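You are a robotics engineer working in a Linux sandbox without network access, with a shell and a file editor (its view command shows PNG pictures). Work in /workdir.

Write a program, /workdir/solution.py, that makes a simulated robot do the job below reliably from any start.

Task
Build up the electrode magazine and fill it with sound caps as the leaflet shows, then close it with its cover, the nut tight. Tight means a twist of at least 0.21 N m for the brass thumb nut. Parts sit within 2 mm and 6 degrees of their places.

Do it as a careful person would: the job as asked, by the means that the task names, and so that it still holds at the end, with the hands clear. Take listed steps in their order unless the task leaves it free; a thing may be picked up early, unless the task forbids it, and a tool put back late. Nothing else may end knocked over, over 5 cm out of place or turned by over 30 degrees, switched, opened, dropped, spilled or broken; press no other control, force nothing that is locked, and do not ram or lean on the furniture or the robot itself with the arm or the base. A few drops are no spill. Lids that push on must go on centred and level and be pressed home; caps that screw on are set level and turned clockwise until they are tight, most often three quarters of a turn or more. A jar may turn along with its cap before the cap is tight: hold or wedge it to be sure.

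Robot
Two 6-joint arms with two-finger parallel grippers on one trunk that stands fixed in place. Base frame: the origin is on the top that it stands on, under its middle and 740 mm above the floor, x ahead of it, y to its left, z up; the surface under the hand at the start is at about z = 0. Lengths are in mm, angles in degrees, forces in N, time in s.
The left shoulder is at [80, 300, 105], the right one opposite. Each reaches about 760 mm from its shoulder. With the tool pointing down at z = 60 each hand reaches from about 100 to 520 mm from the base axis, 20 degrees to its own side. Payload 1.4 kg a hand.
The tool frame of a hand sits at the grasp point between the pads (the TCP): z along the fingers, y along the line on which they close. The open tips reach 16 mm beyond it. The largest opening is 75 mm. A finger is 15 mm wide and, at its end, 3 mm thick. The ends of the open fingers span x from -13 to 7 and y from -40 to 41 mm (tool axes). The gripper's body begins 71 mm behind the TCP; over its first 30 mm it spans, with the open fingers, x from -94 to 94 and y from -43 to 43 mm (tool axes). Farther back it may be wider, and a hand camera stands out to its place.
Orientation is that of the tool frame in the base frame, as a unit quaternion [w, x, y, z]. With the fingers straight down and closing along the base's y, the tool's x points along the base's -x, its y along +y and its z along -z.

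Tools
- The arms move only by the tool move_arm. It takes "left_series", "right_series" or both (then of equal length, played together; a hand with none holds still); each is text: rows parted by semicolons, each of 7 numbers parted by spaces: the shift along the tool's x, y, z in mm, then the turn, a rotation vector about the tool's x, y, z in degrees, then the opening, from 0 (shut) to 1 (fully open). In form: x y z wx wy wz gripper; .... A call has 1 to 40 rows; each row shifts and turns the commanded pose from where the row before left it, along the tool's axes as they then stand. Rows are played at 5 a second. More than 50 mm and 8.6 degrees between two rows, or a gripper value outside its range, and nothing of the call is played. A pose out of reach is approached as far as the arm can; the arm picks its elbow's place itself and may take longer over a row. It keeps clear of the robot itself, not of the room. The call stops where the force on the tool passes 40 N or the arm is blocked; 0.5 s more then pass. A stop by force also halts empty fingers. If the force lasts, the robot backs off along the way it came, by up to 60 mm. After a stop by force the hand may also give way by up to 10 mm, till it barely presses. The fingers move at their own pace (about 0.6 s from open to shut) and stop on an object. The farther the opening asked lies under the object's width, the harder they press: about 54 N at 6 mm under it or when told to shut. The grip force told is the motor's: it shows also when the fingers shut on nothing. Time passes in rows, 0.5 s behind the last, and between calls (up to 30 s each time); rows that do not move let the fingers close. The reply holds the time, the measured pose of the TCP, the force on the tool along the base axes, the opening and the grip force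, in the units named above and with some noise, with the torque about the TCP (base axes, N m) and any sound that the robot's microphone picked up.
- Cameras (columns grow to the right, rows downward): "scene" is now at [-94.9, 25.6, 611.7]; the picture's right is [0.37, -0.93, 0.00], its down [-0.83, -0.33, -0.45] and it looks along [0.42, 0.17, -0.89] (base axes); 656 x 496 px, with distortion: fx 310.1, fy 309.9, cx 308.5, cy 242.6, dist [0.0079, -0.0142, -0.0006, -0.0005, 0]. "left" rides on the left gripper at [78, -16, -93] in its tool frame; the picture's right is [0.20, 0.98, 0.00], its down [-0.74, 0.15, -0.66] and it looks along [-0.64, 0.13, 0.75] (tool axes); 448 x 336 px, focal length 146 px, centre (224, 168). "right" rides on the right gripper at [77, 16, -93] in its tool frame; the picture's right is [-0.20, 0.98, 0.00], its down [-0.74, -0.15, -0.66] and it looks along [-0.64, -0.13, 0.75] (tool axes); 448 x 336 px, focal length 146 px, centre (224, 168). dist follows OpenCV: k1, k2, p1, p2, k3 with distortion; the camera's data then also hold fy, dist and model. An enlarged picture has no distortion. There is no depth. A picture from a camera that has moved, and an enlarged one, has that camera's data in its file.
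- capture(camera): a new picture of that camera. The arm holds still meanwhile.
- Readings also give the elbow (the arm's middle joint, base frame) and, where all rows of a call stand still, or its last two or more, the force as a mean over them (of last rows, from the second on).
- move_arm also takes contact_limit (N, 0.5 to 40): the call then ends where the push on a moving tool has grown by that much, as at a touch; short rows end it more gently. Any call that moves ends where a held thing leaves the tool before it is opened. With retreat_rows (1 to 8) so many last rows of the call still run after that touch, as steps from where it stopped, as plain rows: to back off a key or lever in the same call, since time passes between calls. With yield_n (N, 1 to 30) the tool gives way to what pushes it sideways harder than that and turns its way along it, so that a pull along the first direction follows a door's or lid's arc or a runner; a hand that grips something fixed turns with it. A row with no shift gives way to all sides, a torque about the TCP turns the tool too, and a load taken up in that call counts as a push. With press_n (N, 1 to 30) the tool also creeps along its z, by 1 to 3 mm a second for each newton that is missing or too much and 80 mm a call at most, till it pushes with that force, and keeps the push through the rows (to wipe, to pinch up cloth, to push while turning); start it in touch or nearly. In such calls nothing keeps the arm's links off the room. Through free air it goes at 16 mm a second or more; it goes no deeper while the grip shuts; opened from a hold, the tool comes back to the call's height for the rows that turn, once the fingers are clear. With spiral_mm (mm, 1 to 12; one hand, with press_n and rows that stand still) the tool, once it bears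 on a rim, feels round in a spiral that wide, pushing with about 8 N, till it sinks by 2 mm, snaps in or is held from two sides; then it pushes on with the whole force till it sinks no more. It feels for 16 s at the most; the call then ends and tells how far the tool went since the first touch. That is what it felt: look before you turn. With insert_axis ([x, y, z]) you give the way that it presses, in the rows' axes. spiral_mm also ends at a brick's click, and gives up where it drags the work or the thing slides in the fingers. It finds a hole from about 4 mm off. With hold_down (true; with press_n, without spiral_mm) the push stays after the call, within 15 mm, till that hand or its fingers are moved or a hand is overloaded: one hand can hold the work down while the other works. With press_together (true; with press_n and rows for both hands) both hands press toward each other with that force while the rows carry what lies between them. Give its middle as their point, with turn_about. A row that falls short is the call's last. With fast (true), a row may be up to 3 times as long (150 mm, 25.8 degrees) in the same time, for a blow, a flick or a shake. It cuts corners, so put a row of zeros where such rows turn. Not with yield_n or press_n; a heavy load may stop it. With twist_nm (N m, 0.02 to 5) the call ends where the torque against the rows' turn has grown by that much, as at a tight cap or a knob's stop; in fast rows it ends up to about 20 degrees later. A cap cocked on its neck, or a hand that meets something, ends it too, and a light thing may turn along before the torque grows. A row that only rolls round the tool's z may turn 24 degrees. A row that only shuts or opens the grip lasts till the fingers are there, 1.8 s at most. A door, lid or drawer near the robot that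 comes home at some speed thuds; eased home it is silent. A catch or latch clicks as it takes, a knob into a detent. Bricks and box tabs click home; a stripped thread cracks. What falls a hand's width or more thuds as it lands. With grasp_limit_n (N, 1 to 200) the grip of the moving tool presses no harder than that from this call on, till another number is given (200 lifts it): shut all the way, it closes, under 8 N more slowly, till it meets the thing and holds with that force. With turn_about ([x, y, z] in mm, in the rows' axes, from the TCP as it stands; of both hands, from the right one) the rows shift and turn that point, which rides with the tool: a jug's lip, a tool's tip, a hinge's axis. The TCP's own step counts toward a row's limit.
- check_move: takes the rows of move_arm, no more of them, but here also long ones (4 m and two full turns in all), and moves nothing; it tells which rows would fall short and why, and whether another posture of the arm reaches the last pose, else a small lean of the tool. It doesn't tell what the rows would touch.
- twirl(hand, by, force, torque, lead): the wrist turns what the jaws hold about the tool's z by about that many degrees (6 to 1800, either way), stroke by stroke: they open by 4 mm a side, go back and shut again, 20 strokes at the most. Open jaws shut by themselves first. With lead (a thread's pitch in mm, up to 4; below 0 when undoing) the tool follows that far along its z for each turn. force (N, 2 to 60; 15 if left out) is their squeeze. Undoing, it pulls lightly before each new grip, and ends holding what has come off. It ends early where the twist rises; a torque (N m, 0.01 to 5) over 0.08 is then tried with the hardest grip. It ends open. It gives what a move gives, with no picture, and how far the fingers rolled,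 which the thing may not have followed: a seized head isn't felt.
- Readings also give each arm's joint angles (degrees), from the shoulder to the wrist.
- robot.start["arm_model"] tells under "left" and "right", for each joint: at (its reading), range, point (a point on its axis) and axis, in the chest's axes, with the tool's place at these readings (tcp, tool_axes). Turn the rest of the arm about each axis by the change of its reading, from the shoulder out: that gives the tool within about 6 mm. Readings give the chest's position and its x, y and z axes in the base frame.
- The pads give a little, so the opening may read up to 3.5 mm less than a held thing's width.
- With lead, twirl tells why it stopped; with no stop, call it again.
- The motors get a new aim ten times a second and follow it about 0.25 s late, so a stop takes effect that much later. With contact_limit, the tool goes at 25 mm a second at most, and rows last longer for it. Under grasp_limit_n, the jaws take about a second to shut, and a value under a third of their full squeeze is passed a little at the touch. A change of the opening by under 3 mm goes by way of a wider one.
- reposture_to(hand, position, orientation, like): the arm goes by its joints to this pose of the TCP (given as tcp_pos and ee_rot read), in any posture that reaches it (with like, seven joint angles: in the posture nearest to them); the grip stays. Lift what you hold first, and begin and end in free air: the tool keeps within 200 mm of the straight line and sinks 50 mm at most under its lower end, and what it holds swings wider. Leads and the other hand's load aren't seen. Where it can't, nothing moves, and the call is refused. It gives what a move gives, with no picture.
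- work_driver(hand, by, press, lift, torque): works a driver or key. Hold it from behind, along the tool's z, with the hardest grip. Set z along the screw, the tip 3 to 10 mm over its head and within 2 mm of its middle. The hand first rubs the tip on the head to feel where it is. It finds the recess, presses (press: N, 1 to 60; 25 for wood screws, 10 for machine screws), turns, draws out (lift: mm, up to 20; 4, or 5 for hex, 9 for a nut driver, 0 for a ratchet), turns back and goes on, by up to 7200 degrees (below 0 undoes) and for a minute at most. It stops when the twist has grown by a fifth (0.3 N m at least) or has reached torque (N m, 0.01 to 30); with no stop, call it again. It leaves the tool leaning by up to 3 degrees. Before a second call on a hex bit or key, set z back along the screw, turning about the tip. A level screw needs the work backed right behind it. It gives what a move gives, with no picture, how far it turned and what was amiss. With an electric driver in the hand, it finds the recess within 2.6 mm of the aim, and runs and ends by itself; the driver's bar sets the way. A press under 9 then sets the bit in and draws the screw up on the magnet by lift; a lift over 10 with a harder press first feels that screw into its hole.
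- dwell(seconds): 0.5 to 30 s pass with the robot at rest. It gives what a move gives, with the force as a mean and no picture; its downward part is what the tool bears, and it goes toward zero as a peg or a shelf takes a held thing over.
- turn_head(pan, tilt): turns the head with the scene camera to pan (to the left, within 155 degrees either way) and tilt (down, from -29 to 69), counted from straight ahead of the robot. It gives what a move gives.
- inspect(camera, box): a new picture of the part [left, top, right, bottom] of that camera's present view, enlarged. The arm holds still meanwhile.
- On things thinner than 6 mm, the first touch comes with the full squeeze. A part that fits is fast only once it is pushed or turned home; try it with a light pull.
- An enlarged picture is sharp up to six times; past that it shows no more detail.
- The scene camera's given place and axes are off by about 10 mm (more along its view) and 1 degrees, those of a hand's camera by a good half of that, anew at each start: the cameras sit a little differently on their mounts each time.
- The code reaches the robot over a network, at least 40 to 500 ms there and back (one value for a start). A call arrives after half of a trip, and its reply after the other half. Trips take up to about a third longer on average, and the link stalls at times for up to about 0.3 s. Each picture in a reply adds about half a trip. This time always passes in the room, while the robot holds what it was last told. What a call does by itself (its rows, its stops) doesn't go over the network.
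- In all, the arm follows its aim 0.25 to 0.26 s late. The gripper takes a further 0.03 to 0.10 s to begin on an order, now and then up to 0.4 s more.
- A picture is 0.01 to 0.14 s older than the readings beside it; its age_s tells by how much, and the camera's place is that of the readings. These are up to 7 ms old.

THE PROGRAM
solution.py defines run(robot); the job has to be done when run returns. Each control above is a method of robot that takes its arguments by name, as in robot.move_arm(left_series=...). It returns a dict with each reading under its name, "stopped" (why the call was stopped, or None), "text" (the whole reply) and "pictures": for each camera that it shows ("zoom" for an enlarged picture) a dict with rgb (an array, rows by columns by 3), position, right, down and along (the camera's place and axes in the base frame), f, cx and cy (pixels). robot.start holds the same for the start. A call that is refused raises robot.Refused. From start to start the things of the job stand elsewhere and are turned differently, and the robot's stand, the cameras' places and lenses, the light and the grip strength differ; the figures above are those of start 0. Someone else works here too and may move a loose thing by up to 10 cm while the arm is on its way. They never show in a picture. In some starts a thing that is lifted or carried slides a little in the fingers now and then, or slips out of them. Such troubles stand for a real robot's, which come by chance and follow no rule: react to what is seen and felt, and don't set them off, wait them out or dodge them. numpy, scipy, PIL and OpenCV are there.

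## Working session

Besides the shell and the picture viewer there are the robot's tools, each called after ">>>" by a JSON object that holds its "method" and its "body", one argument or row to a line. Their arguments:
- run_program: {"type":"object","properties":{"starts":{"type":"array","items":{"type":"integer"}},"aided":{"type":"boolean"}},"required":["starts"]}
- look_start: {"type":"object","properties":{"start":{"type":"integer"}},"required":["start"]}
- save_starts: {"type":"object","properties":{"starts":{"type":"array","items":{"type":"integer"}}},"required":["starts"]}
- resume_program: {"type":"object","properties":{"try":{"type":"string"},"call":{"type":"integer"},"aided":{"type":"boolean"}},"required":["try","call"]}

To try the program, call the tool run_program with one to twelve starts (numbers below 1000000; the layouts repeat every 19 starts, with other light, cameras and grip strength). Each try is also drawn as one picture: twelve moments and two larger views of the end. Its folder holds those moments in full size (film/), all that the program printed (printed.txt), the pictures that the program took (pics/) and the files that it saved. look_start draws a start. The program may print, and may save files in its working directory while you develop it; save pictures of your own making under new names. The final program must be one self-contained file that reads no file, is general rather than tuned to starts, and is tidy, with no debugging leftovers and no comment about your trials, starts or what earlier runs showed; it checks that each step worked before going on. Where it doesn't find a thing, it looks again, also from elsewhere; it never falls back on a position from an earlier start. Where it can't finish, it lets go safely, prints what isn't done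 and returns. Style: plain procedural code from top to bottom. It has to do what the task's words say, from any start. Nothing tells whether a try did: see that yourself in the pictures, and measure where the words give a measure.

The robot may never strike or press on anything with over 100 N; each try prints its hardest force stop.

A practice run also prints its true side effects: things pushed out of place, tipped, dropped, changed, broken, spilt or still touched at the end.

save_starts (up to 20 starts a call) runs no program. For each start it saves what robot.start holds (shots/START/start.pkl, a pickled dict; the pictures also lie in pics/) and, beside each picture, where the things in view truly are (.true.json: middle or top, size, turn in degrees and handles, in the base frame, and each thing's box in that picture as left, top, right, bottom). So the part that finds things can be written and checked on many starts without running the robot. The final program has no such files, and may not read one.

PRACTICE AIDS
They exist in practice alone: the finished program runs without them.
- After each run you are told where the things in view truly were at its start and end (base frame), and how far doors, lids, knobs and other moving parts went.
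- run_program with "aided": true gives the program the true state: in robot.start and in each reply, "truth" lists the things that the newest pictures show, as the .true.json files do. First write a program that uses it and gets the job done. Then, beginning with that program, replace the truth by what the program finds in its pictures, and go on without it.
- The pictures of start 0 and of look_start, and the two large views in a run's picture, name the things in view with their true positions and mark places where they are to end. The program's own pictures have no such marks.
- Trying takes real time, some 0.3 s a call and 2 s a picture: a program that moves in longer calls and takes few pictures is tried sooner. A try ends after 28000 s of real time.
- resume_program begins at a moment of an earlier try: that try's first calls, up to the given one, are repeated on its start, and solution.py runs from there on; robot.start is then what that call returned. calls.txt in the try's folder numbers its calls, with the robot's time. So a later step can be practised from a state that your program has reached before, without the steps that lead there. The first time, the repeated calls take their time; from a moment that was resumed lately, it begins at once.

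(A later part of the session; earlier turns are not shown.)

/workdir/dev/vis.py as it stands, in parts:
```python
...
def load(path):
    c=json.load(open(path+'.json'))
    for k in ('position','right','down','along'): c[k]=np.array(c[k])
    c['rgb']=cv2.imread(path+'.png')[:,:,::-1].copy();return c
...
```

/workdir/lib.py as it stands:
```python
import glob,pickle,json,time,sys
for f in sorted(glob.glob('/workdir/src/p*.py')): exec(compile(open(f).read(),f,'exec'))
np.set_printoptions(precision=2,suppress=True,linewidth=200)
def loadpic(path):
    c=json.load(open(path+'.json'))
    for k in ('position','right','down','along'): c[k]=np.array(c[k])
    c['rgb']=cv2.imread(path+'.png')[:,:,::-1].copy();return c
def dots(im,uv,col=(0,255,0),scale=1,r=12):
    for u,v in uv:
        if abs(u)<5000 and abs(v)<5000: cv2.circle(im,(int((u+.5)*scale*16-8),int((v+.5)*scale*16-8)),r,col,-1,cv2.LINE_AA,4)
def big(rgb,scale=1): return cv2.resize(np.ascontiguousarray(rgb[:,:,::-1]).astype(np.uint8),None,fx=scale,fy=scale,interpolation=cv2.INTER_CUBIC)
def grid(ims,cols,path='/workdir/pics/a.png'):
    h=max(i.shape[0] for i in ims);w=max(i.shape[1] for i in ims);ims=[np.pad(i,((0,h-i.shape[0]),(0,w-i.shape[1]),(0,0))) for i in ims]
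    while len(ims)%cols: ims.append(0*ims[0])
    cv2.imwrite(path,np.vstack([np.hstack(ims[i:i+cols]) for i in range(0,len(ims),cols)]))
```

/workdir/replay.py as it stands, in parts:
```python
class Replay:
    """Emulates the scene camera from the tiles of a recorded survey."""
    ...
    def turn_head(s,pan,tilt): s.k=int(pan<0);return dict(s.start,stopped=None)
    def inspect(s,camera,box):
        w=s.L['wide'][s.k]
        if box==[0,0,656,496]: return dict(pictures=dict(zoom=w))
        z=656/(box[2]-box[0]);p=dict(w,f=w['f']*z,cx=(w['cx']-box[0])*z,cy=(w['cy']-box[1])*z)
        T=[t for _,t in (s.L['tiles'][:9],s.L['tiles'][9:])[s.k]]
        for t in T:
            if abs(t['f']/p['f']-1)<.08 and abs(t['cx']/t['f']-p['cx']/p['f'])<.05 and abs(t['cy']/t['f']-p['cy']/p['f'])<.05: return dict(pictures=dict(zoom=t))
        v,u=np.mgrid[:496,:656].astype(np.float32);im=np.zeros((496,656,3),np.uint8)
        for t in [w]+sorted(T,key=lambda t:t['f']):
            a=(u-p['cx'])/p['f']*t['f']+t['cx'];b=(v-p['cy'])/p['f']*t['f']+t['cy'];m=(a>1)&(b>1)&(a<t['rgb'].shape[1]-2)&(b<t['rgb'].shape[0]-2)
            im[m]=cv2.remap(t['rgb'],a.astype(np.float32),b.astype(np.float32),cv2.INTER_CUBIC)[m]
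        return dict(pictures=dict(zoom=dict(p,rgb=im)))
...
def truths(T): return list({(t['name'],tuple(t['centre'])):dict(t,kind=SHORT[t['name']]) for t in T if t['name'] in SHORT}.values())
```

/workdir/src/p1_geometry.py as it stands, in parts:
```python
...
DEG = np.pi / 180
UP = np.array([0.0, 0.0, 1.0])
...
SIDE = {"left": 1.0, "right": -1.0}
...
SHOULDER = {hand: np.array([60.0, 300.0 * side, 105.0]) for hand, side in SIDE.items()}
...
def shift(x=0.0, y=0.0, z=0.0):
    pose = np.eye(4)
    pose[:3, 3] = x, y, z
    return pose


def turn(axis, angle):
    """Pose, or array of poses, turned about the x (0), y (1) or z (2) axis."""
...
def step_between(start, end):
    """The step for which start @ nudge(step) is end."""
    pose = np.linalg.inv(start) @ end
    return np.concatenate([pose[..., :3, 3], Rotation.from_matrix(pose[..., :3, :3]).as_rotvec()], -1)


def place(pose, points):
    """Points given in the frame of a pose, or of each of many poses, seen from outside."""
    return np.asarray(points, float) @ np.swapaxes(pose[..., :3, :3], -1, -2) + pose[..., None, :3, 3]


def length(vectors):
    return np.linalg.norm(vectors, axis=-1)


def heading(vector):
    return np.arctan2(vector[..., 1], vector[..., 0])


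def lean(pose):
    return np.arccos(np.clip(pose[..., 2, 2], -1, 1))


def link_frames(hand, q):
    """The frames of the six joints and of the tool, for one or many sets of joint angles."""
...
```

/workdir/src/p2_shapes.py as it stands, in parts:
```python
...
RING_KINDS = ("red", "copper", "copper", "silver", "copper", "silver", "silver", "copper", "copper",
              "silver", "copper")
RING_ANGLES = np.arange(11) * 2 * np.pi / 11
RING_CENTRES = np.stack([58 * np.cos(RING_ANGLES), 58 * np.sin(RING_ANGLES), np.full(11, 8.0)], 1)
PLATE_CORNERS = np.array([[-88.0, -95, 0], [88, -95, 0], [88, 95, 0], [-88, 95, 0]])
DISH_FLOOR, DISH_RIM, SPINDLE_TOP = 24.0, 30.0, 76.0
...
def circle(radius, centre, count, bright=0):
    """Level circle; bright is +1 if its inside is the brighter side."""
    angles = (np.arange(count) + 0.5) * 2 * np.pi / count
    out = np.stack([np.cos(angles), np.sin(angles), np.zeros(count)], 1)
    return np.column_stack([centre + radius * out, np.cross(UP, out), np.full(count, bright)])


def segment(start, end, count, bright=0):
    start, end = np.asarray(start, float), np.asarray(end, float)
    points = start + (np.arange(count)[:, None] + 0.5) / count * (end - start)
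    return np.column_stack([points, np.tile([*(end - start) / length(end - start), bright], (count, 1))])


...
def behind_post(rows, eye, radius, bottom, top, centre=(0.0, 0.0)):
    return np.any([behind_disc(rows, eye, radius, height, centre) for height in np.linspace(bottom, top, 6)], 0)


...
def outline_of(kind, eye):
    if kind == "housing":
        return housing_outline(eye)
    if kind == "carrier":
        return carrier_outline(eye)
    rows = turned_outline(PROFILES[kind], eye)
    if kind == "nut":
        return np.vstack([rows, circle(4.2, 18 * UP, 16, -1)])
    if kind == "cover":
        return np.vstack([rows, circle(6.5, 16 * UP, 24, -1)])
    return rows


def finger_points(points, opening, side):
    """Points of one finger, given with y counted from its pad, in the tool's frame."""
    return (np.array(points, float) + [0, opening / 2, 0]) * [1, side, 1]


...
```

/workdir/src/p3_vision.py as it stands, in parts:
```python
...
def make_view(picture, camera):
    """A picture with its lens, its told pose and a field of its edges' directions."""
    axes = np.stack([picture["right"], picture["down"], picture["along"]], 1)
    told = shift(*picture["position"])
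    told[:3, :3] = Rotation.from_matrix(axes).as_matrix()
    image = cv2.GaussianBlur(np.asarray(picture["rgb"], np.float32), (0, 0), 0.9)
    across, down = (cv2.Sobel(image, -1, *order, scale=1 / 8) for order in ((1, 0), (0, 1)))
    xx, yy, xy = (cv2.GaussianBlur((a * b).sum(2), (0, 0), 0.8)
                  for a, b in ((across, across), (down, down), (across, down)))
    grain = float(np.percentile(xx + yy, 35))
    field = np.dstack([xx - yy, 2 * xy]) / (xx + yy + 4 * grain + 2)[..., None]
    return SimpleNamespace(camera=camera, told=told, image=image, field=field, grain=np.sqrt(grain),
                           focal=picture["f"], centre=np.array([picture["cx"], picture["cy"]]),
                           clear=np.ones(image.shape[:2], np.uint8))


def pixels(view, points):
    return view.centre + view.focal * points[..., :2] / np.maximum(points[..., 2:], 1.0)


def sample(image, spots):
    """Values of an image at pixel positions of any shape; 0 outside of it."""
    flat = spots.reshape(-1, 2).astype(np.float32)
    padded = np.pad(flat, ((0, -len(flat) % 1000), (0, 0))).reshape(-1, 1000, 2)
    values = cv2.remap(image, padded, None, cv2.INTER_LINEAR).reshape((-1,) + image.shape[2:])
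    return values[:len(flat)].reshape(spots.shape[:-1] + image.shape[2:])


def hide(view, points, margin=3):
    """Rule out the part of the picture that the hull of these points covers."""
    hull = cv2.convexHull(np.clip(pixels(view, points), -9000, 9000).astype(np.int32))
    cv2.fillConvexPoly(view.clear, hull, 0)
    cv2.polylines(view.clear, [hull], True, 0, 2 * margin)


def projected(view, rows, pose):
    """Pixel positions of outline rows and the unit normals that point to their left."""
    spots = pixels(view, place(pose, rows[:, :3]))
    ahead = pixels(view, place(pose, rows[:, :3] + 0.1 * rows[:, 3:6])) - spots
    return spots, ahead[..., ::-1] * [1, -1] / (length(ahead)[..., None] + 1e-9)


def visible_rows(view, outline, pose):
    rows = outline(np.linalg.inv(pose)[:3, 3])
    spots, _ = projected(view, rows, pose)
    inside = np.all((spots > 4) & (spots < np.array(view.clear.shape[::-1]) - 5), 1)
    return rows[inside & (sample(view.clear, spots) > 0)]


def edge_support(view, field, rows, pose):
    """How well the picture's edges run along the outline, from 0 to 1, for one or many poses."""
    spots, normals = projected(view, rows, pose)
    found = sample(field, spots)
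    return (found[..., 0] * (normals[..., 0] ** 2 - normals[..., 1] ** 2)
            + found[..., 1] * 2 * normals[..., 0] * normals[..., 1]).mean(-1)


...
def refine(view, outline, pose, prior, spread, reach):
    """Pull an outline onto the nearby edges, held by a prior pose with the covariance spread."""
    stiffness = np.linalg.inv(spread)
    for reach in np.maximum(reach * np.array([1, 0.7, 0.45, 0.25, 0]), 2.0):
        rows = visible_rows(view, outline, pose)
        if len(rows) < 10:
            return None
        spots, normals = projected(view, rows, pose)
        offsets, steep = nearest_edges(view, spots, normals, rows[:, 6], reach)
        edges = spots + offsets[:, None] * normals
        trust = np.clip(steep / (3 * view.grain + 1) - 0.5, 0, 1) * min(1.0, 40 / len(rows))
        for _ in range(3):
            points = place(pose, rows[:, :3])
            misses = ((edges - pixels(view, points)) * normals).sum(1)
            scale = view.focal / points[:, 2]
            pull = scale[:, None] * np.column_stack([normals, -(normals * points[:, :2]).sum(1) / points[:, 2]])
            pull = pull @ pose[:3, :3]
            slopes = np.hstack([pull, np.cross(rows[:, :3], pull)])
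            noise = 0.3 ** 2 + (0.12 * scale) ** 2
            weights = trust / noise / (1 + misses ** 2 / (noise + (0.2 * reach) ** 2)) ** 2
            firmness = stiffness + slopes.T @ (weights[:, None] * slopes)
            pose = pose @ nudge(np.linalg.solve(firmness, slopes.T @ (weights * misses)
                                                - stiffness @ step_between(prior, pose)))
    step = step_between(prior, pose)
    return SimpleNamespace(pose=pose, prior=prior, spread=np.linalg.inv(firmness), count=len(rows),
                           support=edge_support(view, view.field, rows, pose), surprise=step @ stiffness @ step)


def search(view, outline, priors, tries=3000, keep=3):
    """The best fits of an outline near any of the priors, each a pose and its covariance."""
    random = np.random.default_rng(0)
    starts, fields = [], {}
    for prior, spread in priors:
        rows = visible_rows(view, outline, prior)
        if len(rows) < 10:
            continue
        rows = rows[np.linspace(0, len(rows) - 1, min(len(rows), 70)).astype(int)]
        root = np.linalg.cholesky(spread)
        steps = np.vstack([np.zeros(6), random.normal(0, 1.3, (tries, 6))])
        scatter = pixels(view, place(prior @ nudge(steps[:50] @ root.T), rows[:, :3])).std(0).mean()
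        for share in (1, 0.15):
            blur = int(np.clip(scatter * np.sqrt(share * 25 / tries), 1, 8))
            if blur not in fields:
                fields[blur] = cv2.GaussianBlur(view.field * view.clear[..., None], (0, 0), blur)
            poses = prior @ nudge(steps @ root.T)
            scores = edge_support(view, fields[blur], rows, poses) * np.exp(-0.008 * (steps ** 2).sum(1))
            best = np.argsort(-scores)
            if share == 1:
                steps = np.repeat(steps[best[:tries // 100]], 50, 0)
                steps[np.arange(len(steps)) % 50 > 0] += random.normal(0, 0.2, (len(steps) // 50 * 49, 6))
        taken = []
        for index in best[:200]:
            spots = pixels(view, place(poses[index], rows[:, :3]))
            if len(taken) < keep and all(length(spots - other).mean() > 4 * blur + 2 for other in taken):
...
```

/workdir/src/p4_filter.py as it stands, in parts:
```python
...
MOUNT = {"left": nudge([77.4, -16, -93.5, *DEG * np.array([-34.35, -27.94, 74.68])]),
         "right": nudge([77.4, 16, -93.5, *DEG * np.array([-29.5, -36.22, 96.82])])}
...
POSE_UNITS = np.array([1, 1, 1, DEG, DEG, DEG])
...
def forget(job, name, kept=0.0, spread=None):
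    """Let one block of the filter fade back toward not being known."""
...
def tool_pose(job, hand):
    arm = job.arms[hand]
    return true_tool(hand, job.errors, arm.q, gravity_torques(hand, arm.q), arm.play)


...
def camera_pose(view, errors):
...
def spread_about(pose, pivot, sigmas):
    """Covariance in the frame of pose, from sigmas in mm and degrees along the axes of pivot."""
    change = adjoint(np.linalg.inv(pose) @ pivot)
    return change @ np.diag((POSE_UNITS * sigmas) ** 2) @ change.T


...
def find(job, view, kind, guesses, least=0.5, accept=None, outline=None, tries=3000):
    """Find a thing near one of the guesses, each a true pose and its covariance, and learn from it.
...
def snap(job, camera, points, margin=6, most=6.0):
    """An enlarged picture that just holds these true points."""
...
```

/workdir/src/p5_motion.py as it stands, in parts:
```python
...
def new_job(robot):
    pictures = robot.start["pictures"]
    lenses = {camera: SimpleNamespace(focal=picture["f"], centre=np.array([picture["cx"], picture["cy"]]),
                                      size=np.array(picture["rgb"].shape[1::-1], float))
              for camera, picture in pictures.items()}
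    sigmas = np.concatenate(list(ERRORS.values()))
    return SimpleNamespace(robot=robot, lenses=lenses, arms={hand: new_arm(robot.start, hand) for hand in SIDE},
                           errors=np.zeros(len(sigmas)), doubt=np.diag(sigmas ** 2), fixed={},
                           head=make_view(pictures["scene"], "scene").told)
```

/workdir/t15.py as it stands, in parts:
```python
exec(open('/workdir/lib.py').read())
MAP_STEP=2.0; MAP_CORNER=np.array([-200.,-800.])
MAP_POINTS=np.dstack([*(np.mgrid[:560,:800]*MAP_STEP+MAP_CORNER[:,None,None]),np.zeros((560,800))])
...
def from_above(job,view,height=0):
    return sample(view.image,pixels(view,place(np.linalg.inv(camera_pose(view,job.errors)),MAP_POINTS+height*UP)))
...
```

```bash
cd /workdir; cat > t16.py <<'E'
exec(open('t15.py').read().split("if __name__")[0]);exec(open('replay.py').read())
def plate_guess(job,view):
    img=from_above(job,view,8)
    level=np.median(img.max(2)[150:400,250:550]);dark=np.clip(2.2-3*img.max(2)/level,0,1)*(img.max(2)>0)
    u,w=np.mgrid[-60:61,-60:61]*MAP_STEP;r=np.hypot(u,w);out=[]
    for yaw in DEG*np.arange(0,90,7.5):
        box=np.maximum(np.abs(u*np.cos(yaw)+w*np.sin(yaw)),np.abs(w*np.cos(yaw)-u*np.sin(yaw)))
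        parts=[(box<88)&(r>92),r<55,(box>99)&(box<115)]
        sc=cv2.filter2D(dark,-1,parts[0]/parts[0].sum()-parts[1]/parts[1].sum()-parts[2]/parts[2].sum())
        i=np.unravel_index(sc.argmax(),sc.shape);out.append((sc[i],yaw,*MAP_POINTS[i][:2]))
    b=max(out);return shift(*b[2:])@turn(2,b[1])
def colour_at(view,pose,pts): return np.median(sample(view.image,pixels(view,place(pose,pts))),0)
if __name__=='__main__':
  ims=[];out=[]
  for s in (0,1,2,4,6,7,8,9,10,12):
    L=pickle.load(open(f'runs/014_start{s}/log.pkl','rb'));R=Replay(L);job=new_job(R)
    for pan in (35,-35):
        R.turn_head(pan,55);v=make_view(L['wide'][R.k],'scene');job.head=v.told;forget(job,'head')
        g=plate_guess(job,v);z=snap(job,'scene',place(g,PLATE_CORNERS*1.15))
        res=[]
        for k in range(4):
            P=g@turn(2,k*np.pi/2);C=np.linalg.inv(z.told)@P
            sp=np.diag((POSE_UNITS*[4,4,10,1,1,3])**2)
            f=search(z,housing_outline,[(C,sp)])[0];c=colour_at(z,f.pose,segment((82,-50,8),(82,50,8),30)[:,:3]);res.append((f.support,c[1]-c[2],f))
        print(s,pan,[(round(float(a),2),int(b)) for a,b,_ in res])
        f=max(res,key=lambda r:r[1])[2];out.append((z,f.pose))
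        if s in (1,4,10):
            im=big(z.image);dots(im,projected(z,visible_rows(z,housing_outline,f.pose),f.pose)[0]);ims.append(im[40:460,100:560])
  grid(ims,3);pickle.dump(out,open('hviews.pkl','wb'))
E
python3 t16.py
```

```text
0 35 [(0.45, 0), (0.91, 79), (0.47, 0), (0.87, -1)]
0 -35 [(0.49, 0), (0.82, 69), (0.45, 0), (0.79, -1)]
1 35 [(0.86, 1), (0.42, 0), (0.9, 66), (0.43, 3)]
1 -35 [(0.88, 1), (0.42, 1), (0.91, 69), (0.43, 1)]
2 35 [(0.83, 5), (0.42, 2), (0.86, 92), (0.45, 4)]
2 -35 [(0.85, 6), (0.39, 2), (0.89, 96), (0.4, 6)]
4 35 [(0.85, 1), (0.44, 0), (0.89, 79), (0.49, 3)]
4 -35 [(0.85, 2), (0.43, 1), (0.89, 91), (0.48, 3)]
6 35 [(0.61, 2), (0.44, 0), (0.65, 63), (0.44, 0)]
6 -35 [(0.64, 0), (0.41, 0), (0.6, 74), (0.42, 1)]
7 35 [(0.82, -2), (0.47, 0), (0.88, 78), (0.46, -1)]
7 -35 [(0.83, -2), (0.42, 0), (0.89, 73), (0.41, -1)]
8 35 [(0.84, 4), (0.43, 2), (0.87, 89), (0.45, 3)]
8 -35 [(0.88, 4), (0.41, 1), (0.91, 88), (0.44, 6)]
9 35 [(0.48, 2), (0.91, 84), (0.48, 1), (0.86, 2)]
9 -35 [(0.47, 2), (0.81, 68), (0.47, 1), (0.78, 3)]
10 35 [(0.41, 3), (0.9, 69), (0.43, 2), (0.86, 5)]
10 -35 [(0.4, 5), (0.82, 69), (0.4, 1), (0.78, 6)]
12 35 [(0.45, -3), (0.8, 79), (0.4, -1), (0.82, -3)]
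12 -35 [(0.44, -2), (0.84, 72), (0.43, -1), (0.78, 0)]
```

View /workdir/pics/a.png

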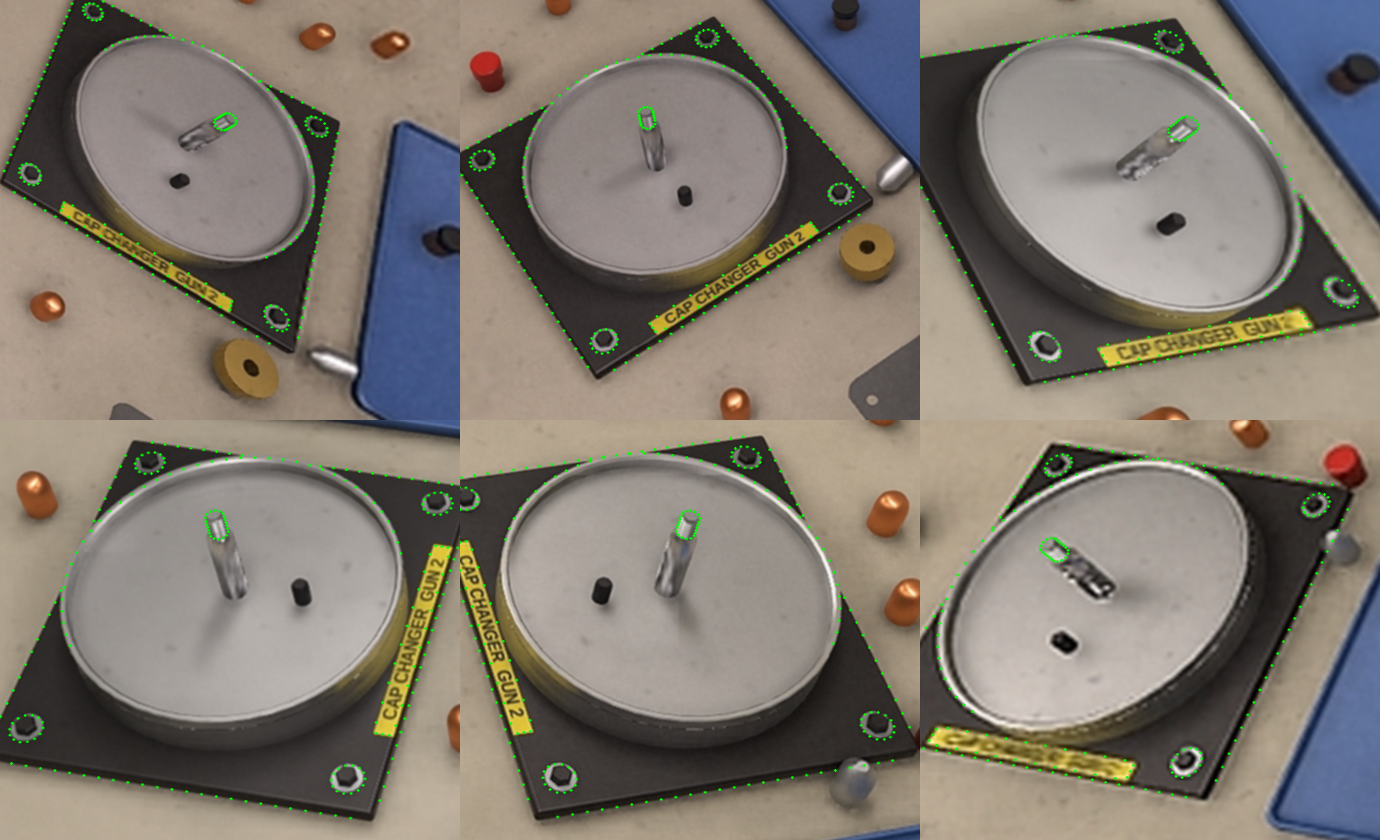

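```bash
cd /workdir; cat > t17.py <<'E'
exec(open('t16.py').read().split("if __name__")[0])
ims=[]
for s,ks in ((6,(10,11)),(10,(4,7)),(1,(9,12)),(8,(10,13))):
    L=pickle.load(open(f'runs/014_start{s}/log.pkl','rb'))
    for k in ks:
        (x,y),p=L['tiles'][k];v=make_view(p,'scene');sc=v.focal/length(v.told[:3,3]-[x,y,0])
        m=length(v.field);sg=6.5*sc
        b=cv2.GaussianBlur(m,(0,0),sg)-length(cv2.GaussianBlur(v.field,(0,0),sg))
        print(s,k,round(sc,2),round(v.grain,2))
        ims+=[big(v.image,.53),big(np.dstack([np.clip(b*400,0,255),m*255,m*255]),.53)]
grid(ims,4)
E
python3 t17.py
```

```text
Traceback (most recent call last):
  File "/workdir/t17.py", line 1, in <module>
    exec(open('t16.py').read().split("if __name__")[0])
    ~~~~^^^^^^^^^^^^^^^^^^^^^^^^^^^^^^^^^^^^^^^^^^^^^^^
  File "<string>", line 1
    exec(open('t15.py').read().split("
                                     ^
SyntaxError: unterminated string literal (detected at line 1)
```

View /workdir/pics/a.png

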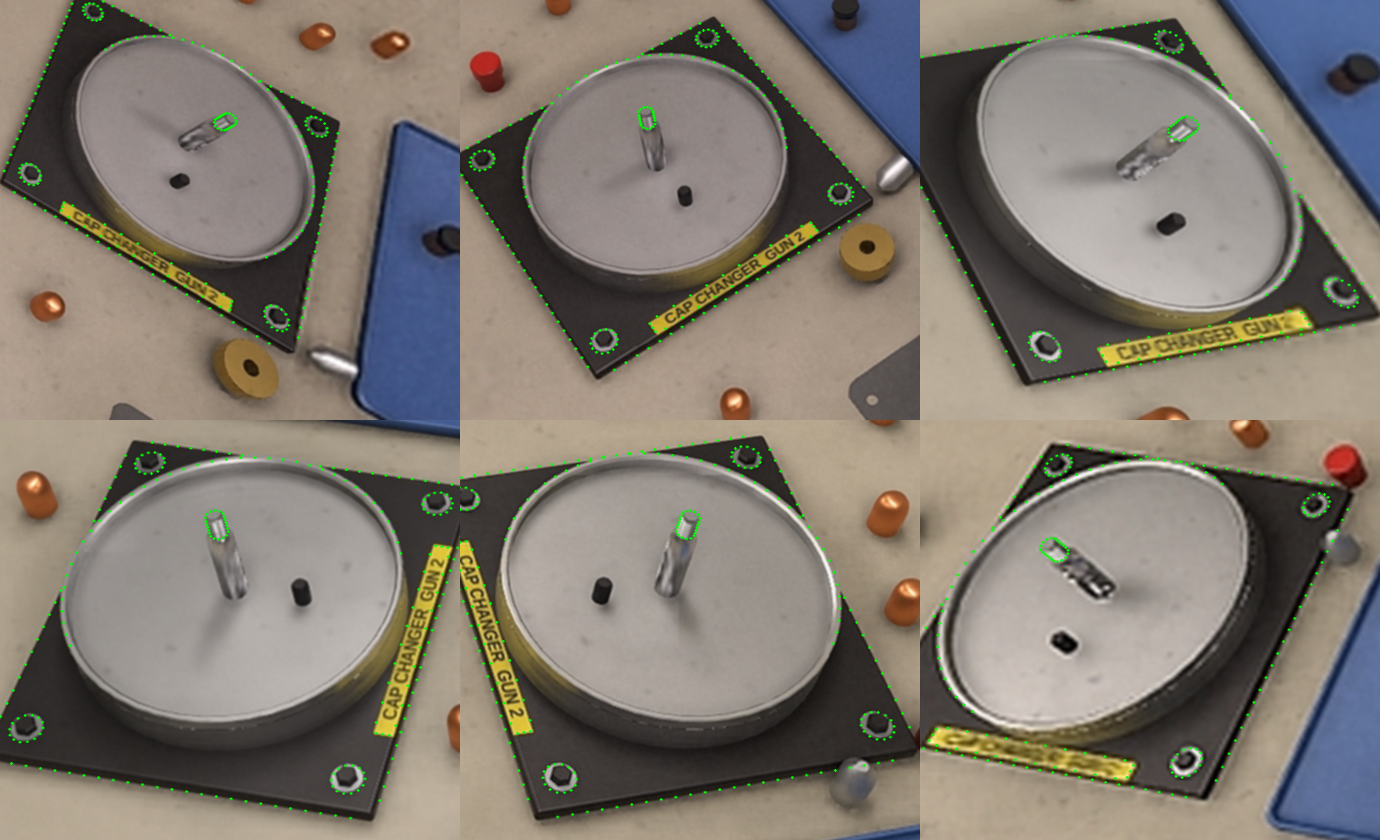

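```bash
cd /workdir; sed -i '1s/.*/exec(open("t15.py").read().split("\\nif __name__")[0]);exec(open("replay.py").read())/' t16.py; sed -i '1s/.*/exec(open("t16.py").read().split("\\nif __name__")[0])/' t17.py; python3 t17.py && echo ok
```

```text
6 10 1.31 0.87
6 11 1.33 0.84
10 4 1.31 1.15
10 7 1.06 1.18
1 9 1.06 1.33
1 12 1.15 1.24
8 10 1.32 0.78
8 13 1.3 0.71
ok
```

View /workdir/pics/a.png

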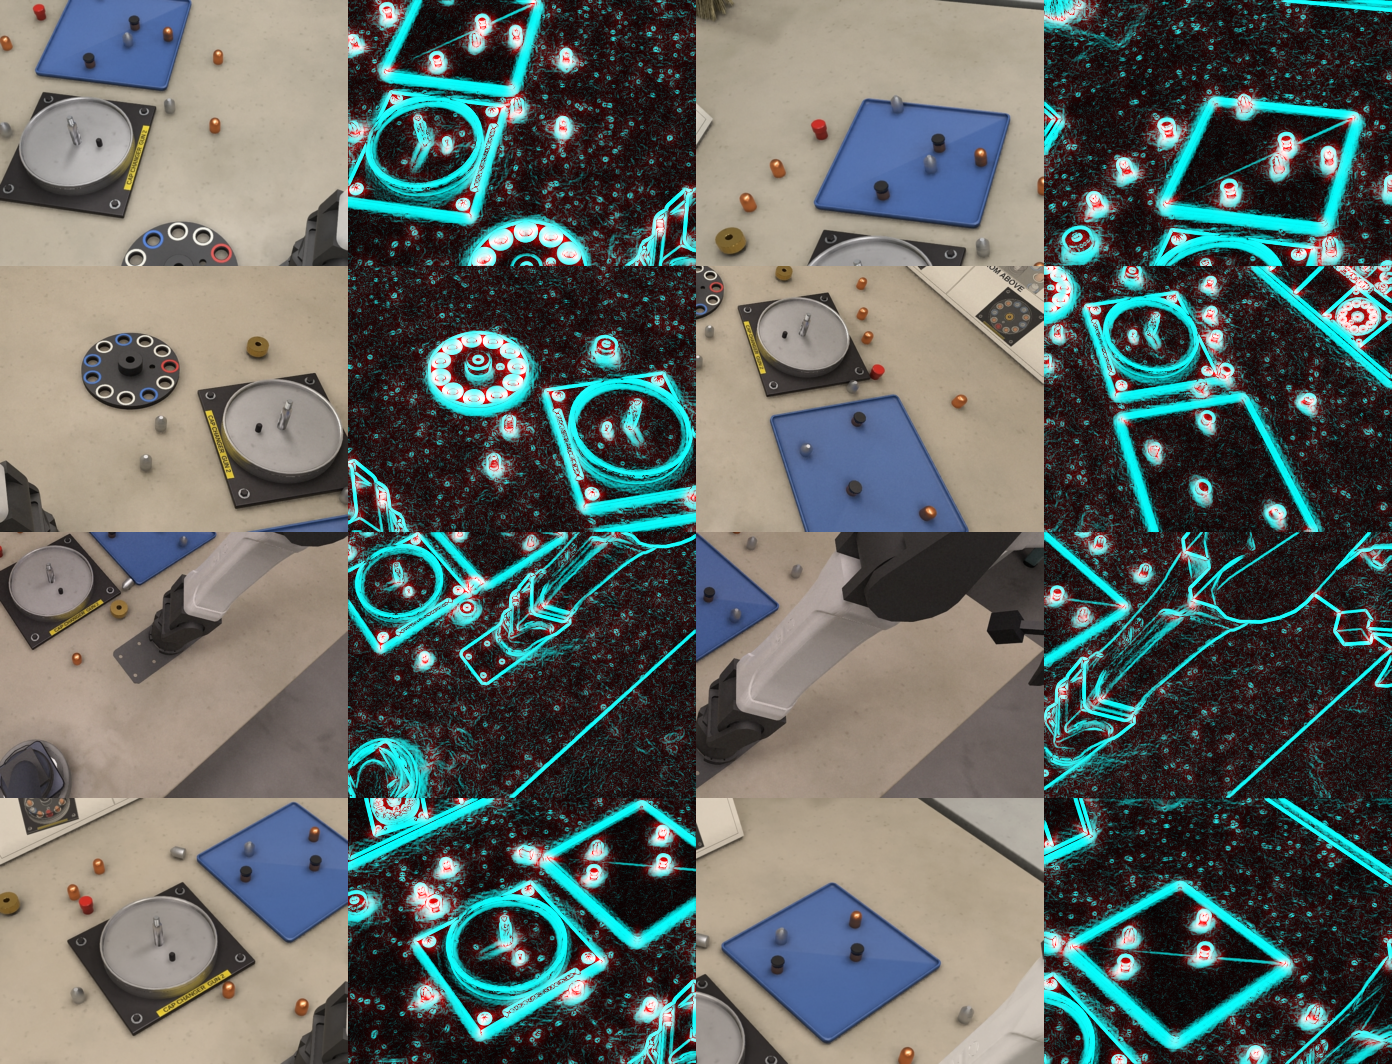

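```bash
cd /workdir; python3 - <<'E'
import re
p='src/p3_vision.py';s=open(p).read()
s=s.replace('''    """How well the picture's edges run along the outline, from 0 to 1, for one or many poses."""
    spots, normals = projected(view, rows, pose)
    found = sample(field, spots)
    return (found[..., 0] * (normals[..., 0] ** 2 - normals[..., 1] ** 2)
            + found[..., 1] * 2 * normals[..., 0] * normals[..., 1]).mean(-1)
''','''    """How well the picture's edges run along each row of an outline, up to 1, for one or many poses."""
    spots, normals = projected(view, rows, pose)
    found = sample(field, spots)
    return (found[..., 0] * (normals[..., 0] ** 2 - normals[..., 1] ** 2)
            + found[..., 1] * 2 * normals[..., 0] * normals[..., 1])
''')
s=s.replace('''    step = step_between(prior, pose)
    return SimpleNamespace(pose=pose, prior=prior, spread=np.linalg.inv(firmness), count=len(rows),
                           support=edge_support(view, view.field, rows, pose), surprise=step @ stiffness @ step)
''','''    step = step_between(prior, pose)
    support = edge_support(view, view.field, rows, pose) * (steep > 0) / (1 + (misses ** 2 / (noise + 0.9)) ** 2)
    return SimpleNamespace(pose=pose, prior=prior, spread=np.linalg.inv(firmness), count=len(rows),
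                           support=support.mean(), surprise=step @ stiffness @ step)
''')
s=s.replace("scores = edge_support(view, fields[blur], rows, poses) * np.exp","scores = edge_support(view, fields[blur], rows, poses).mean(1) * np.exp")
s=s.replace('''    starts, fields = [], {}
''','''    starts = []
''').replace('''            if blur not in fields:
                fields[blur] = cv2.GaussianBlur(view.field * view.clear[..., None], (0, 0), blur)
''','''            if blur not in view.blurred:
                view.blurred[blur] = cv2.GaussianBlur(view.field * view.clear[..., None], (0, 0), blur)
''').replace("fields[blur]","view.blurred[blur]").replace("clear=np.ones(image.shape[:2], np.uint8))","clear=np.ones(image.shape[:2], np.uint8), blurred={})")
s=s.replace('''    cv2.polylines(view.clear, [hull], True, 0, 2 * margin)
''','''    cv2.polylines(view.clear, [hull], True, 0, 2 * margin)
    view.blurred = {}
''')
open(p,'w').write(s)
E
cat > src/p6_room.py <<'E'


# ---------------------------------------------------------------------------------------------
# The room: a map of heights, and balls that stand for the arm
# ---------------------------------------------------------------------------------------------

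MAP_STEP, MAP_CORNER = 2.0, np.array([-240.0, -800.0])
MAP_POINTS = np.dstack([*(np.mgrid[:580, :800] * MAP_STEP + MAP_CORNER[:, None, None]), np.zeros((580, 800))])
TALL, TRAY_FLOOR, TRAY_RIM = 280.0, 4.0, 9.0
STEPS = {"copper": [(8, 22)], "silver": [(8, 22)], "red": [(9.5, 22)], "burnt": [(9, 22)], "nut": [(16, 18)],
         "cover": [(74, 3), (16, 16)], "carrier": [(71.5, 9), (18, 25)]}
FINGER_BALLS = np.array([(x, 2 * (z < -25) + radius, z, radius)
                         for z, radius, count in ((14.5, 1.5, 3), (10, 2, 4), (4, 2.6, 5), (-3, 3.2, 5), (-11, 4, 5),
                                                  (-21, 6, 5), (-34, 9, 4), (-50, 12, 4))
                         for x in np.linspace(-19 + 0.95 * z + 1.4 * radius, 7 - radius, count)])
BODY_BALLS = [(x, y, -86, 25) for x in (-72, -44, -16) for y in (-36, 0, 36)] + [(-44, 0, -135, 42), (20, 0, -120, 18),
                                                                                  (50, 0, -112, 14)]
FOLDED = DEG * np.array([0, -14, 102, 82, 0, 0])
PARKED = DEG * np.array([138, 24, 68, 76, 0, 0])


def cells(points):
    index = np.round((points[..., :2] - MAP_CORNER) / MAP_STEP).astype(int)
    return tuple(np.moveaxis(np.clip(index, 0, np.array(MAP_POINTS.shape[:2]) - 1), -1, 0))


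def patch(points, radius=0.0):
    """Mask of the map's cells within a radius of the hull of some points."""
    mask = np.zeros(MAP_POINTS.shape[:2], np.uint8)
    around = np.asarray(points, float)[:, None, :2] + circle(radius + 0.01, 0, 24)[:, :2]
    corners = (around.reshape(-1, 2) - MAP_CORNER)[:, ::-1] / MAP_STEP
    cv2.fillConvexPoly(mask, cv2.convexHull(np.round(8 * corners).astype(np.int32)), 1, shift=3)
    return mask > 0


def distance_to(mask):
    return MAP_STEP * cv2.distanceTransform((~mask).astype(np.uint8), cv2.DIST_L2, 5)


def is_lying(pose):
    return lean(pose) > 40 * DEG


def middle(thing):
    return place(thing.pose, [STEPS[thing.kind][-1][1] / 2 * UP])[0]


def solids(job, without=None):
    """Everything known but the arms' links and the top's far side, as points, radius and height."""
    housing = job.fixed["housing"]
    shapes = [(place(housing, PLATE_CORNERS), 1, 13), ([housing[:3, 3]], 77, DISH_RIM),
              ([housing[:3, 3]], 6, SPINDLE_TOP), ([(0, 0)], 62, 22), ([(0, 0), (-45, 0)], 40, 700)]
    for shoulder in SHOULDER.values():
        shapes += [(shoulder + [(x, y, 0) for x in (-36, 36) for y in (-100, 100)], 4, 9), ([shoulder], 52, 150)]
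    for thing in job.loose + job.seated:
        if thing is not without and is_lying(thing.pose):
            shapes.append((place(thing.pose, [5 * UP, 16 * UP]), 9.5, 22))
        elif thing is not without:
            shapes += [([thing.pose[:3, 3]], radius, round(thing.pose[2, 3] + top)) for radius, top in STEPS[thing.kind]]
    return shapes


def map_room(job, without=None):
    """For each of a few heights, the distance on the map to anything that is as high."""
    heights = job.ground.copy()
    for points, radius, height in solids(job, without):
        mask = patch(points, radius)
        heights[mask] = np.maximum(heights[mask], height)
    job.room = {level: distance_to(heights >= level) for level in np.unique(heights) if level > 0}


def hand_balls(hand, opening):
    """Centres and radii of balls that cover the hand, in the tool's frame."""
    fingers = [np.column_stack([finger_points(FINGER_BALLS[:, :3], opening, side), FINGER_BALLS[:, 3]])
               for side in (-1, 1)]
    return np.vstack([*fingers, BODY_BALLS, [*MOUNT[hand][:3, 3] + [3, 0, -3], 16]])


def link_balls(hand, q):
    """Centres of balls of about 48 mm radius that cover the upper arm, the forearm and the wrist."""
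    joints = np.stack([frame[..., :3, 3] for frame in link_frames(hand, q)[1:5]], -2)
    shares = np.linspace(0, 3, 16)[:, None] - np.arange(4)
    return np.maximum(1 - np.abs(shares), 0) @ joints


def clearance(job, centres, radii):
    """The least gap between each set of balls and the things that stand in the room."""
    where = cells(centres)
    gaps = [np.hypot(distances[where], np.maximum(centres[..., 2] - level, 0)) for level, distances in job.room.items()]
    return (np.min(gaps, 0) - radii).min(-1)


def ground_gap(job, centres, radii):
    return (centres[..., 2] - radii - job.floor[cells(centres)]).min(-1)
E
cat > src/p7_survey.py <<'E'


# ---------------------------------------------------------------------------------------------
# Surveying the work top with the head camera
# ---------------------------------------------------------------------------------------------

TILE = 290.0
TILE_ROWS = ((35, (580, 290, 0)), (-35, (-290, -580)))
TILE_COLUMNS = (70, 360, 650)


def from_above(job, view, points):
    return sample(view.image, pixels(view, place(np.linalg.inv(camera_pose(view, job.errors)), points)))


def at_height(eye, points, height):
    """Where the rays from eye through points pass a height."""
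    return eye + (points - eye) * (height - eye[2]) / (points[..., 2:] - eye[2])


def colour_at(view, pose, points):
    return np.median(sample(view.image, pixels(view, place(pose, points))), 0)


def on_the_top(pose, across, about):
    """Covariance of a thing that stands flat: so many mm across the top, so many degrees about z."""
    return spread_about(pose, shift(*pose[:3, 3]), [across, across, 0.2, 0.05, 0.05, about])


def guess_housing(job, view):
    """Pose, up to quarter turns, of the dark square plate with its bright dish."""
    bright = from_above(job, view, MAP_POINTS + 8 * UP).max(2)
    dark = np.clip(2.2 - 3 * bright / np.median(bright[170:420, 250:550]), 0, 1) * (bright > 0)
    around = np.dstack([*np.mgrid[-60:61, -60:61] * MAP_STEP, np.zeros((121, 121))])
    guesses = []
    for yaw in DEG * np.arange(0, 90, 7.5):
        square = np.abs(place(turn(2, -yaw), around)).max(2)
        corners, dish, border = (part / part.sum() for part in (
            (square < 88) & (length(around) > 92), length(around) < 55, np.abs(square - 107) < 8))
        scores = cv2.filter2D(dark, -1, corners - dish - border)
        guesses.append((scores.max(), yaw, MAP_POINTS.reshape(-1, 3)[scores.argmax()]))
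    _, yaw, centre = max(guesses, key=lambda guess: guess[0])
    return shift(*centre) @ turn(2, yaw)


def find_housing(job, wide):
    """Find the housing, or check the head camera against it once it is known."""
    def labelled(fit):
        red, green, blue = colour_at(view, fit.pose, segment((82, -50, 8), (82, 50, 8), 30)[:, :3])
        return min(red, green) > 1.4 * blue + 10

    guess = job.fixed["housing"] if job.fixed else guess_housing(job, wide)
    view = snap(job, "scene", place(guess, PLATE_CORNERS * 1.25))
    if job.fixed:
        return find(job, view, "housing", None, 0.4, labelled)
    for quarter in range(4):
        job.fixed["housing"] = guess @ turn(2, quarter * np.pi / 2)
        forget(job, "housing", spread=np.diag((POSE_UNITS * [25, 25, 0.01, 0.01, 0.01, 4]) ** 2))
        if find(job, view, "housing", None, 0.5, labelled, tries=12000):
            return
    job.fixed.clear()


def robot_shadow(job, eye):
    """Mask of the map's cells that the robot hides from eye."""
    mask = patch([(0, 0), (-400, 260), (-400, -260)], 30) | patch([(0, 0)], 62)
    for hand, arm in job.arms.items():
        mask |= patch(SHOULDER[hand] + [(x, y, 0) for x in (-36, 36) for y in (-100, 100)], 8)
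        hand_centres = place(tool_pose(job, hand), hand_balls(hand, arm.opening)[[0, 34, 35, 69, 70, 72, 79, -1], :3])
        for centre in np.vstack([link_balls(hand, arm.q), hand_centres]):
            ball = centre + 50 * np.vstack([circle(1, 0, 8)[:, :3], UP, -UP])
            mask |= patch(at_height(eye, np.minimum(ball, [np.inf, np.inf, eye[2] - 90]), 0))
    return mask


def largest_part(mask):
    labels, _ = ndimage.label(mask)
    return mask & (labels == np.argmax(np.append(0, np.bincount(labels.ravel())[1:])))


def opened(mask, radius):
    return distance_to(distance_to(~mask) > radius) <= radius


def map_ground(job, top, known, hidden):
    """From the top's picture: the tray, and all that is not plain top, which is taken to be tall."""
    job.top_colour = np.median(top[170:420, 200:600].reshape(-1, 3), 0)
    ratio = cv2.GaussianBlur(top / job.top_colour, (0, 0), 0.8)
    bright = ratio.mean(2) + 1e-6
    tint = ratio / bright[..., None] - 1
    plain = (length(tint) < 0.09) & (np.abs(bright - 0.9) < 0.4) & (np.hypot(*np.gradient(bright)) < 0.028 * bright)
    blue = largest_part(opened((tint[..., 2] - tint[..., 0] > 0.9) & patch([(350, 0)], 620) & ~known, 8))
    job.floor, tray = np.zeros(plain.shape), np.zeros(plain.shape, bool)
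    if blue.sum() > 2500:
        tray = patch(cv2.boxPoints(cv2.minAreaRect(MAP_POINTS[blue][:, :2].astype(np.float32))))
        job.floor[tray] = TRAY_FLOOR
    free = largest_part(opened(plain, 7) | (distance_to(tray | known | hidden) < 8))
    tall = opened(~free, 26) | (~ndimage.binary_fill_holes(free) & opened(~free, 10)) | (hidden & (job.ground == TALL))
    job.ground = np.where(tall, TALL, TRAY_RIM * (tray & (distance_to(~tray) < 7)))


def round_places(top, count):
    """Centres of the best circles of the carrier's and the cover's size in the top's picture."""
    view = make_view(dict(rgb=top, position=UP, right=[1, 0, 0], down=[0, 1, 0], along=UP, f=1, cx=0, cy=0), None)
    x, y = np.mgrid[-42:43, -42:43] * MAP_STEP + 1e-6
    ring = np.exp(-(np.hypot(x, y) - 73.5) ** 2 / 8) / (x ** 2 + y ** 2)
    scores = sum(cv2.filter2D(view.field[..., k], -1, ring * part) for k, part in enumerate((y ** 2 - x ** 2, 2 * x * y)))
    peaks = (scores == ndimage.maximum_filter(scores, 31)) & (scores > 0.35 * (ring * (x ** 2 + y ** 2)).sum())
    return MAP_POINTS[peaks][np.argsort(-scores[peaks])[:count]]


def ring_colours(view, pose):
    return np.array([colour_at(view, pose, circle(11.2, centre, 12)[:, :3]) for centre in RING_CENTRES])


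def find_carrier(job, view, centre, doubt):
    """The carrier lying flat near a place, turned so that its x axis points at the red ring."""
    def coloured(fit):
        colours = ring_colours(view, fit.pose)
        redness = np.log((colours[:, 0] + 5) / (colours[:, 2] + 5))
        fit.red = np.argmax(redness)
        blue = np.roll(redness, -fit.red) < np.median(redness) - 0.3
        return np.sum(blue != (np.array(RING_KINDS) == "silver")) <= 1

    poses = [shift(*centre) @ turn(2, yaw) for yaw in RING_ANGLES[1] * np.arange(3) / 3]
    fit = find(job, view, "carrier", [(pose, on_the_top(pose, doubt, 4)) for pose in poses], 0.4, coloured)
    return fit and fit.found @ turn(2, RING_ANGLES[fit.red])


def find_discs(job, top, wides):
    """The carrier and the cover, as far as they lie on the top."""
    things = []
    for centre in round_places(top, 5):
        view = wides[int(centre[1] < -TILE / 2)]
        if length(centre - job.fixed["housing"][:3, 3]) < 120:
            continue
        colour = np.median(top[patch([centre], 45)], 0) / np.median(top[patch([centre], 110) & ~patch([centre], 80)], 0)
        kind = "carrier" if colour.mean() < 0.6 else "cover"
        if kind in [thing.kind for thing in things + job.seated]:
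            continue
        turn_head(job, view.pan)
        view = snap(job, "scene", circle(95, centre, 12)[:, :3])
        if kind == "carrier":
            pose = find_carrier(job, view, centre, 7)
        else:
            fit = find(job, view, kind, [(shift(*centre), on_the_top(shift(*centre), 5, 0.01))], 0.5)
            pose = fit and fit.found
        if pose is not None:
            things.append(SimpleNamespace(kind=kind, pose=pose))
    return things


def turn_head(job, pan):
    """Turn the head; returns its whole picture."""
    if pan != job.pan:
        job.robot.turn_head(pan=pan, tilt=55)
        box = [0, 0, *job.lenses["scene"].size.astype(int).tolist()]
        job.pan, job.wide = pan, make_view(job.robot.inspect(camera="scene", box=box)["pictures"]["zoom"], "scene")
        job.head, job.wide.pan = job.wide.told, pan
        forget(job, "head")
    return job.wide
E
python3 - <<'E'
p='/workdir/src/p5_motion.py';s=open(p).read()
s=s.replace('''                           head=make_view(pictures["scene"], "scene").told)''','''                           pan=None, loose=[], seated=[], ground=np.zeros(MAP_POINTS.shape[:2]))''')
open(p,'w').write(s)
p='/workdir/src/p2_shapes.py';s=open(p).read()
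s=s.replace('''        return np.vstack([rows, circle(6.5, 16 * UP, 24, -1)])''','''        rim = circle(74, 2 * UP, 70)
        return np.vstack([rows, circle(6.5, 16 * UP, 24, -1), rim[~behind_post(rim, eye, 17, 3, 16)]])''')
open(p,'w').write(s)
E
cat > t18.py <<'E'
exec(open('/workdir/lib.py').read());exec(open('replay.py').read())
def prep(s):
    L=pickle.load(open(f'runs/014_start{s}/log.pkl','rb'));R=Replay(L);job=new_job(R)
    for h in SIDE: job.arms[h].q=DEG*np.array([135*SIDE[h],18,72,78,0,0])
    wides=[];tiles=[]
    for pan,ys in TILE_ROWS:
        wides.append(turn_head(job,pan));find_housing(job,wides[-1])
    tiles=[(np.array([x,y,0.]),make_view(p,'scene')) for (x,y),p in L['tiles']]
    forget(job,'view');forget(job,'head')
    top=np.zeros(MAP_POINTS.shape,np.float32);near=np.argmin([length(MAP_POINTS-c) for c,_ in tiles],0)
    for k,(c,v) in enumerate(tiles): top[near==k]=from_above(job,v,MAP_POINTS[near==k])
    return L,job,wides,tiles,top
if __name__=='__main__':
  ims=[]
  for s in map(int,sys.argv[1:]):
    t=time.time();L,job,wides,tiles,top=prep(s);t1=time.time()
    job.loose=find_discs(job,top,wides);H=job.fixed['housing'];T={t['kind']:t for t in truths(L['truth'])}
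    print(s,'H',H[:3,3],round(heading(H[:,0])/DEG,1),[(t.kind,t.pose[:3,3]-[*T[t.kind]['centre'][:2],0],round((heading(t.pose[:,0])/DEG+90-T[t.kind]['yaw'])%360,1)) for t in job.loose],round(t1-t,1),round(time.time()-t1,1))
    hidden=np.where(MAP_POINTS[...,1]>-145,*[robot_shadow(job,camera_pose(w,job.errors)[:3,3]) for w in wides])
    known=patch(place(H,PLATE_CORNERS),6)
    for t in job.loose: known|=patch([t.pose[:3,3]],80)
    map_ground(job,top,known,hidden)
    im=top.copy();im[job.ground==TALL]*=[1,.55,.55];im[hidden]*=[.6,1,.6];im[job.ground==TRAY_RIM]=255
    ims.append(big(im[::-1,::-1],.58))
  grid(ims,3)
E
python3 t18.py 0 1 4 6 8 9 10 12 2
```

```text
0 H [343.54  89.36  -0.  ] 133.5 [('cover', array([ 17.21, -13.76,   0.02]), np.float64(275.0)), ('carrier', array([12.13, -9.57,  0.05]), np.float64(358.8))] 1.7 0.5
1 H [ 276.53 -178.52   -0.  ] -178.3 [('carrier', array([-0.77, 13.44,  0.1 ]), np.float64(1.4))] 1.9 0.7
4 H [ 398.29 -165.52   -0.  ] -135.2 [('cover', array([ 6.96, -2.07, -0.02]), np.float64(310.0)), ('carrier', array([-0.04, -3.71,  0.11]), np.float64(359.4))] 1.7 0.5
6 H [ 401.47 -151.21   -0.  ] -134.2 [('cover', array([0.05, 7.82, 0.06]), np.float64(197.0)), ('carrier', array([4.57, 5.31, 0.06]), np.float64(0.6))] 1.7 0.5
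8 H [ 324.07 -241.33   -0.  ] -179.7 [('carrier', array([2.84, 2.33, 0.11]), np.float64(360.0))] 1.7 0.7
9 H [375.82 138.5   -0.  ] 135.0 [('cover', array([6.1 , 2.48, 0.01]), np.float64(226.0)), ('carrier', array([2.05, 1.17, 0.06]), np.float64(359.7))] 1.6 0.5
10 H [378.92 137.44  -0.  ] 134.9 [('carrier', array([4.69, 0.52, 0.07]), np.float64(359.7))] 1.4 0.6
12 H [372.48 146.87  -0.  ] 135.8 [('carrier', array([-4.53, 10.84,  0.12]), np.float64(0.5)), ('cover', array([-5.82, 13.16,  0.02]), np.float64(321.0))] 1.5 0.5
2 H [ 317.05 -253.09   -0.  ] 178.9 [('cover', array([ 6.05, -7.88,  0.07]), np.float64(281.0)), ('carrier', array([ 1.53, -6.45,  0.07]), np.float64(359.0))] 1.7 0.5/workdir/src/p6_room.py:37: RuntimeWarning: overflow encountered in multiply
  return MAP_STEP * cv2.distanceTransform((~mask).astype(np.uint8), cv2.DIST_L2, 5)
```

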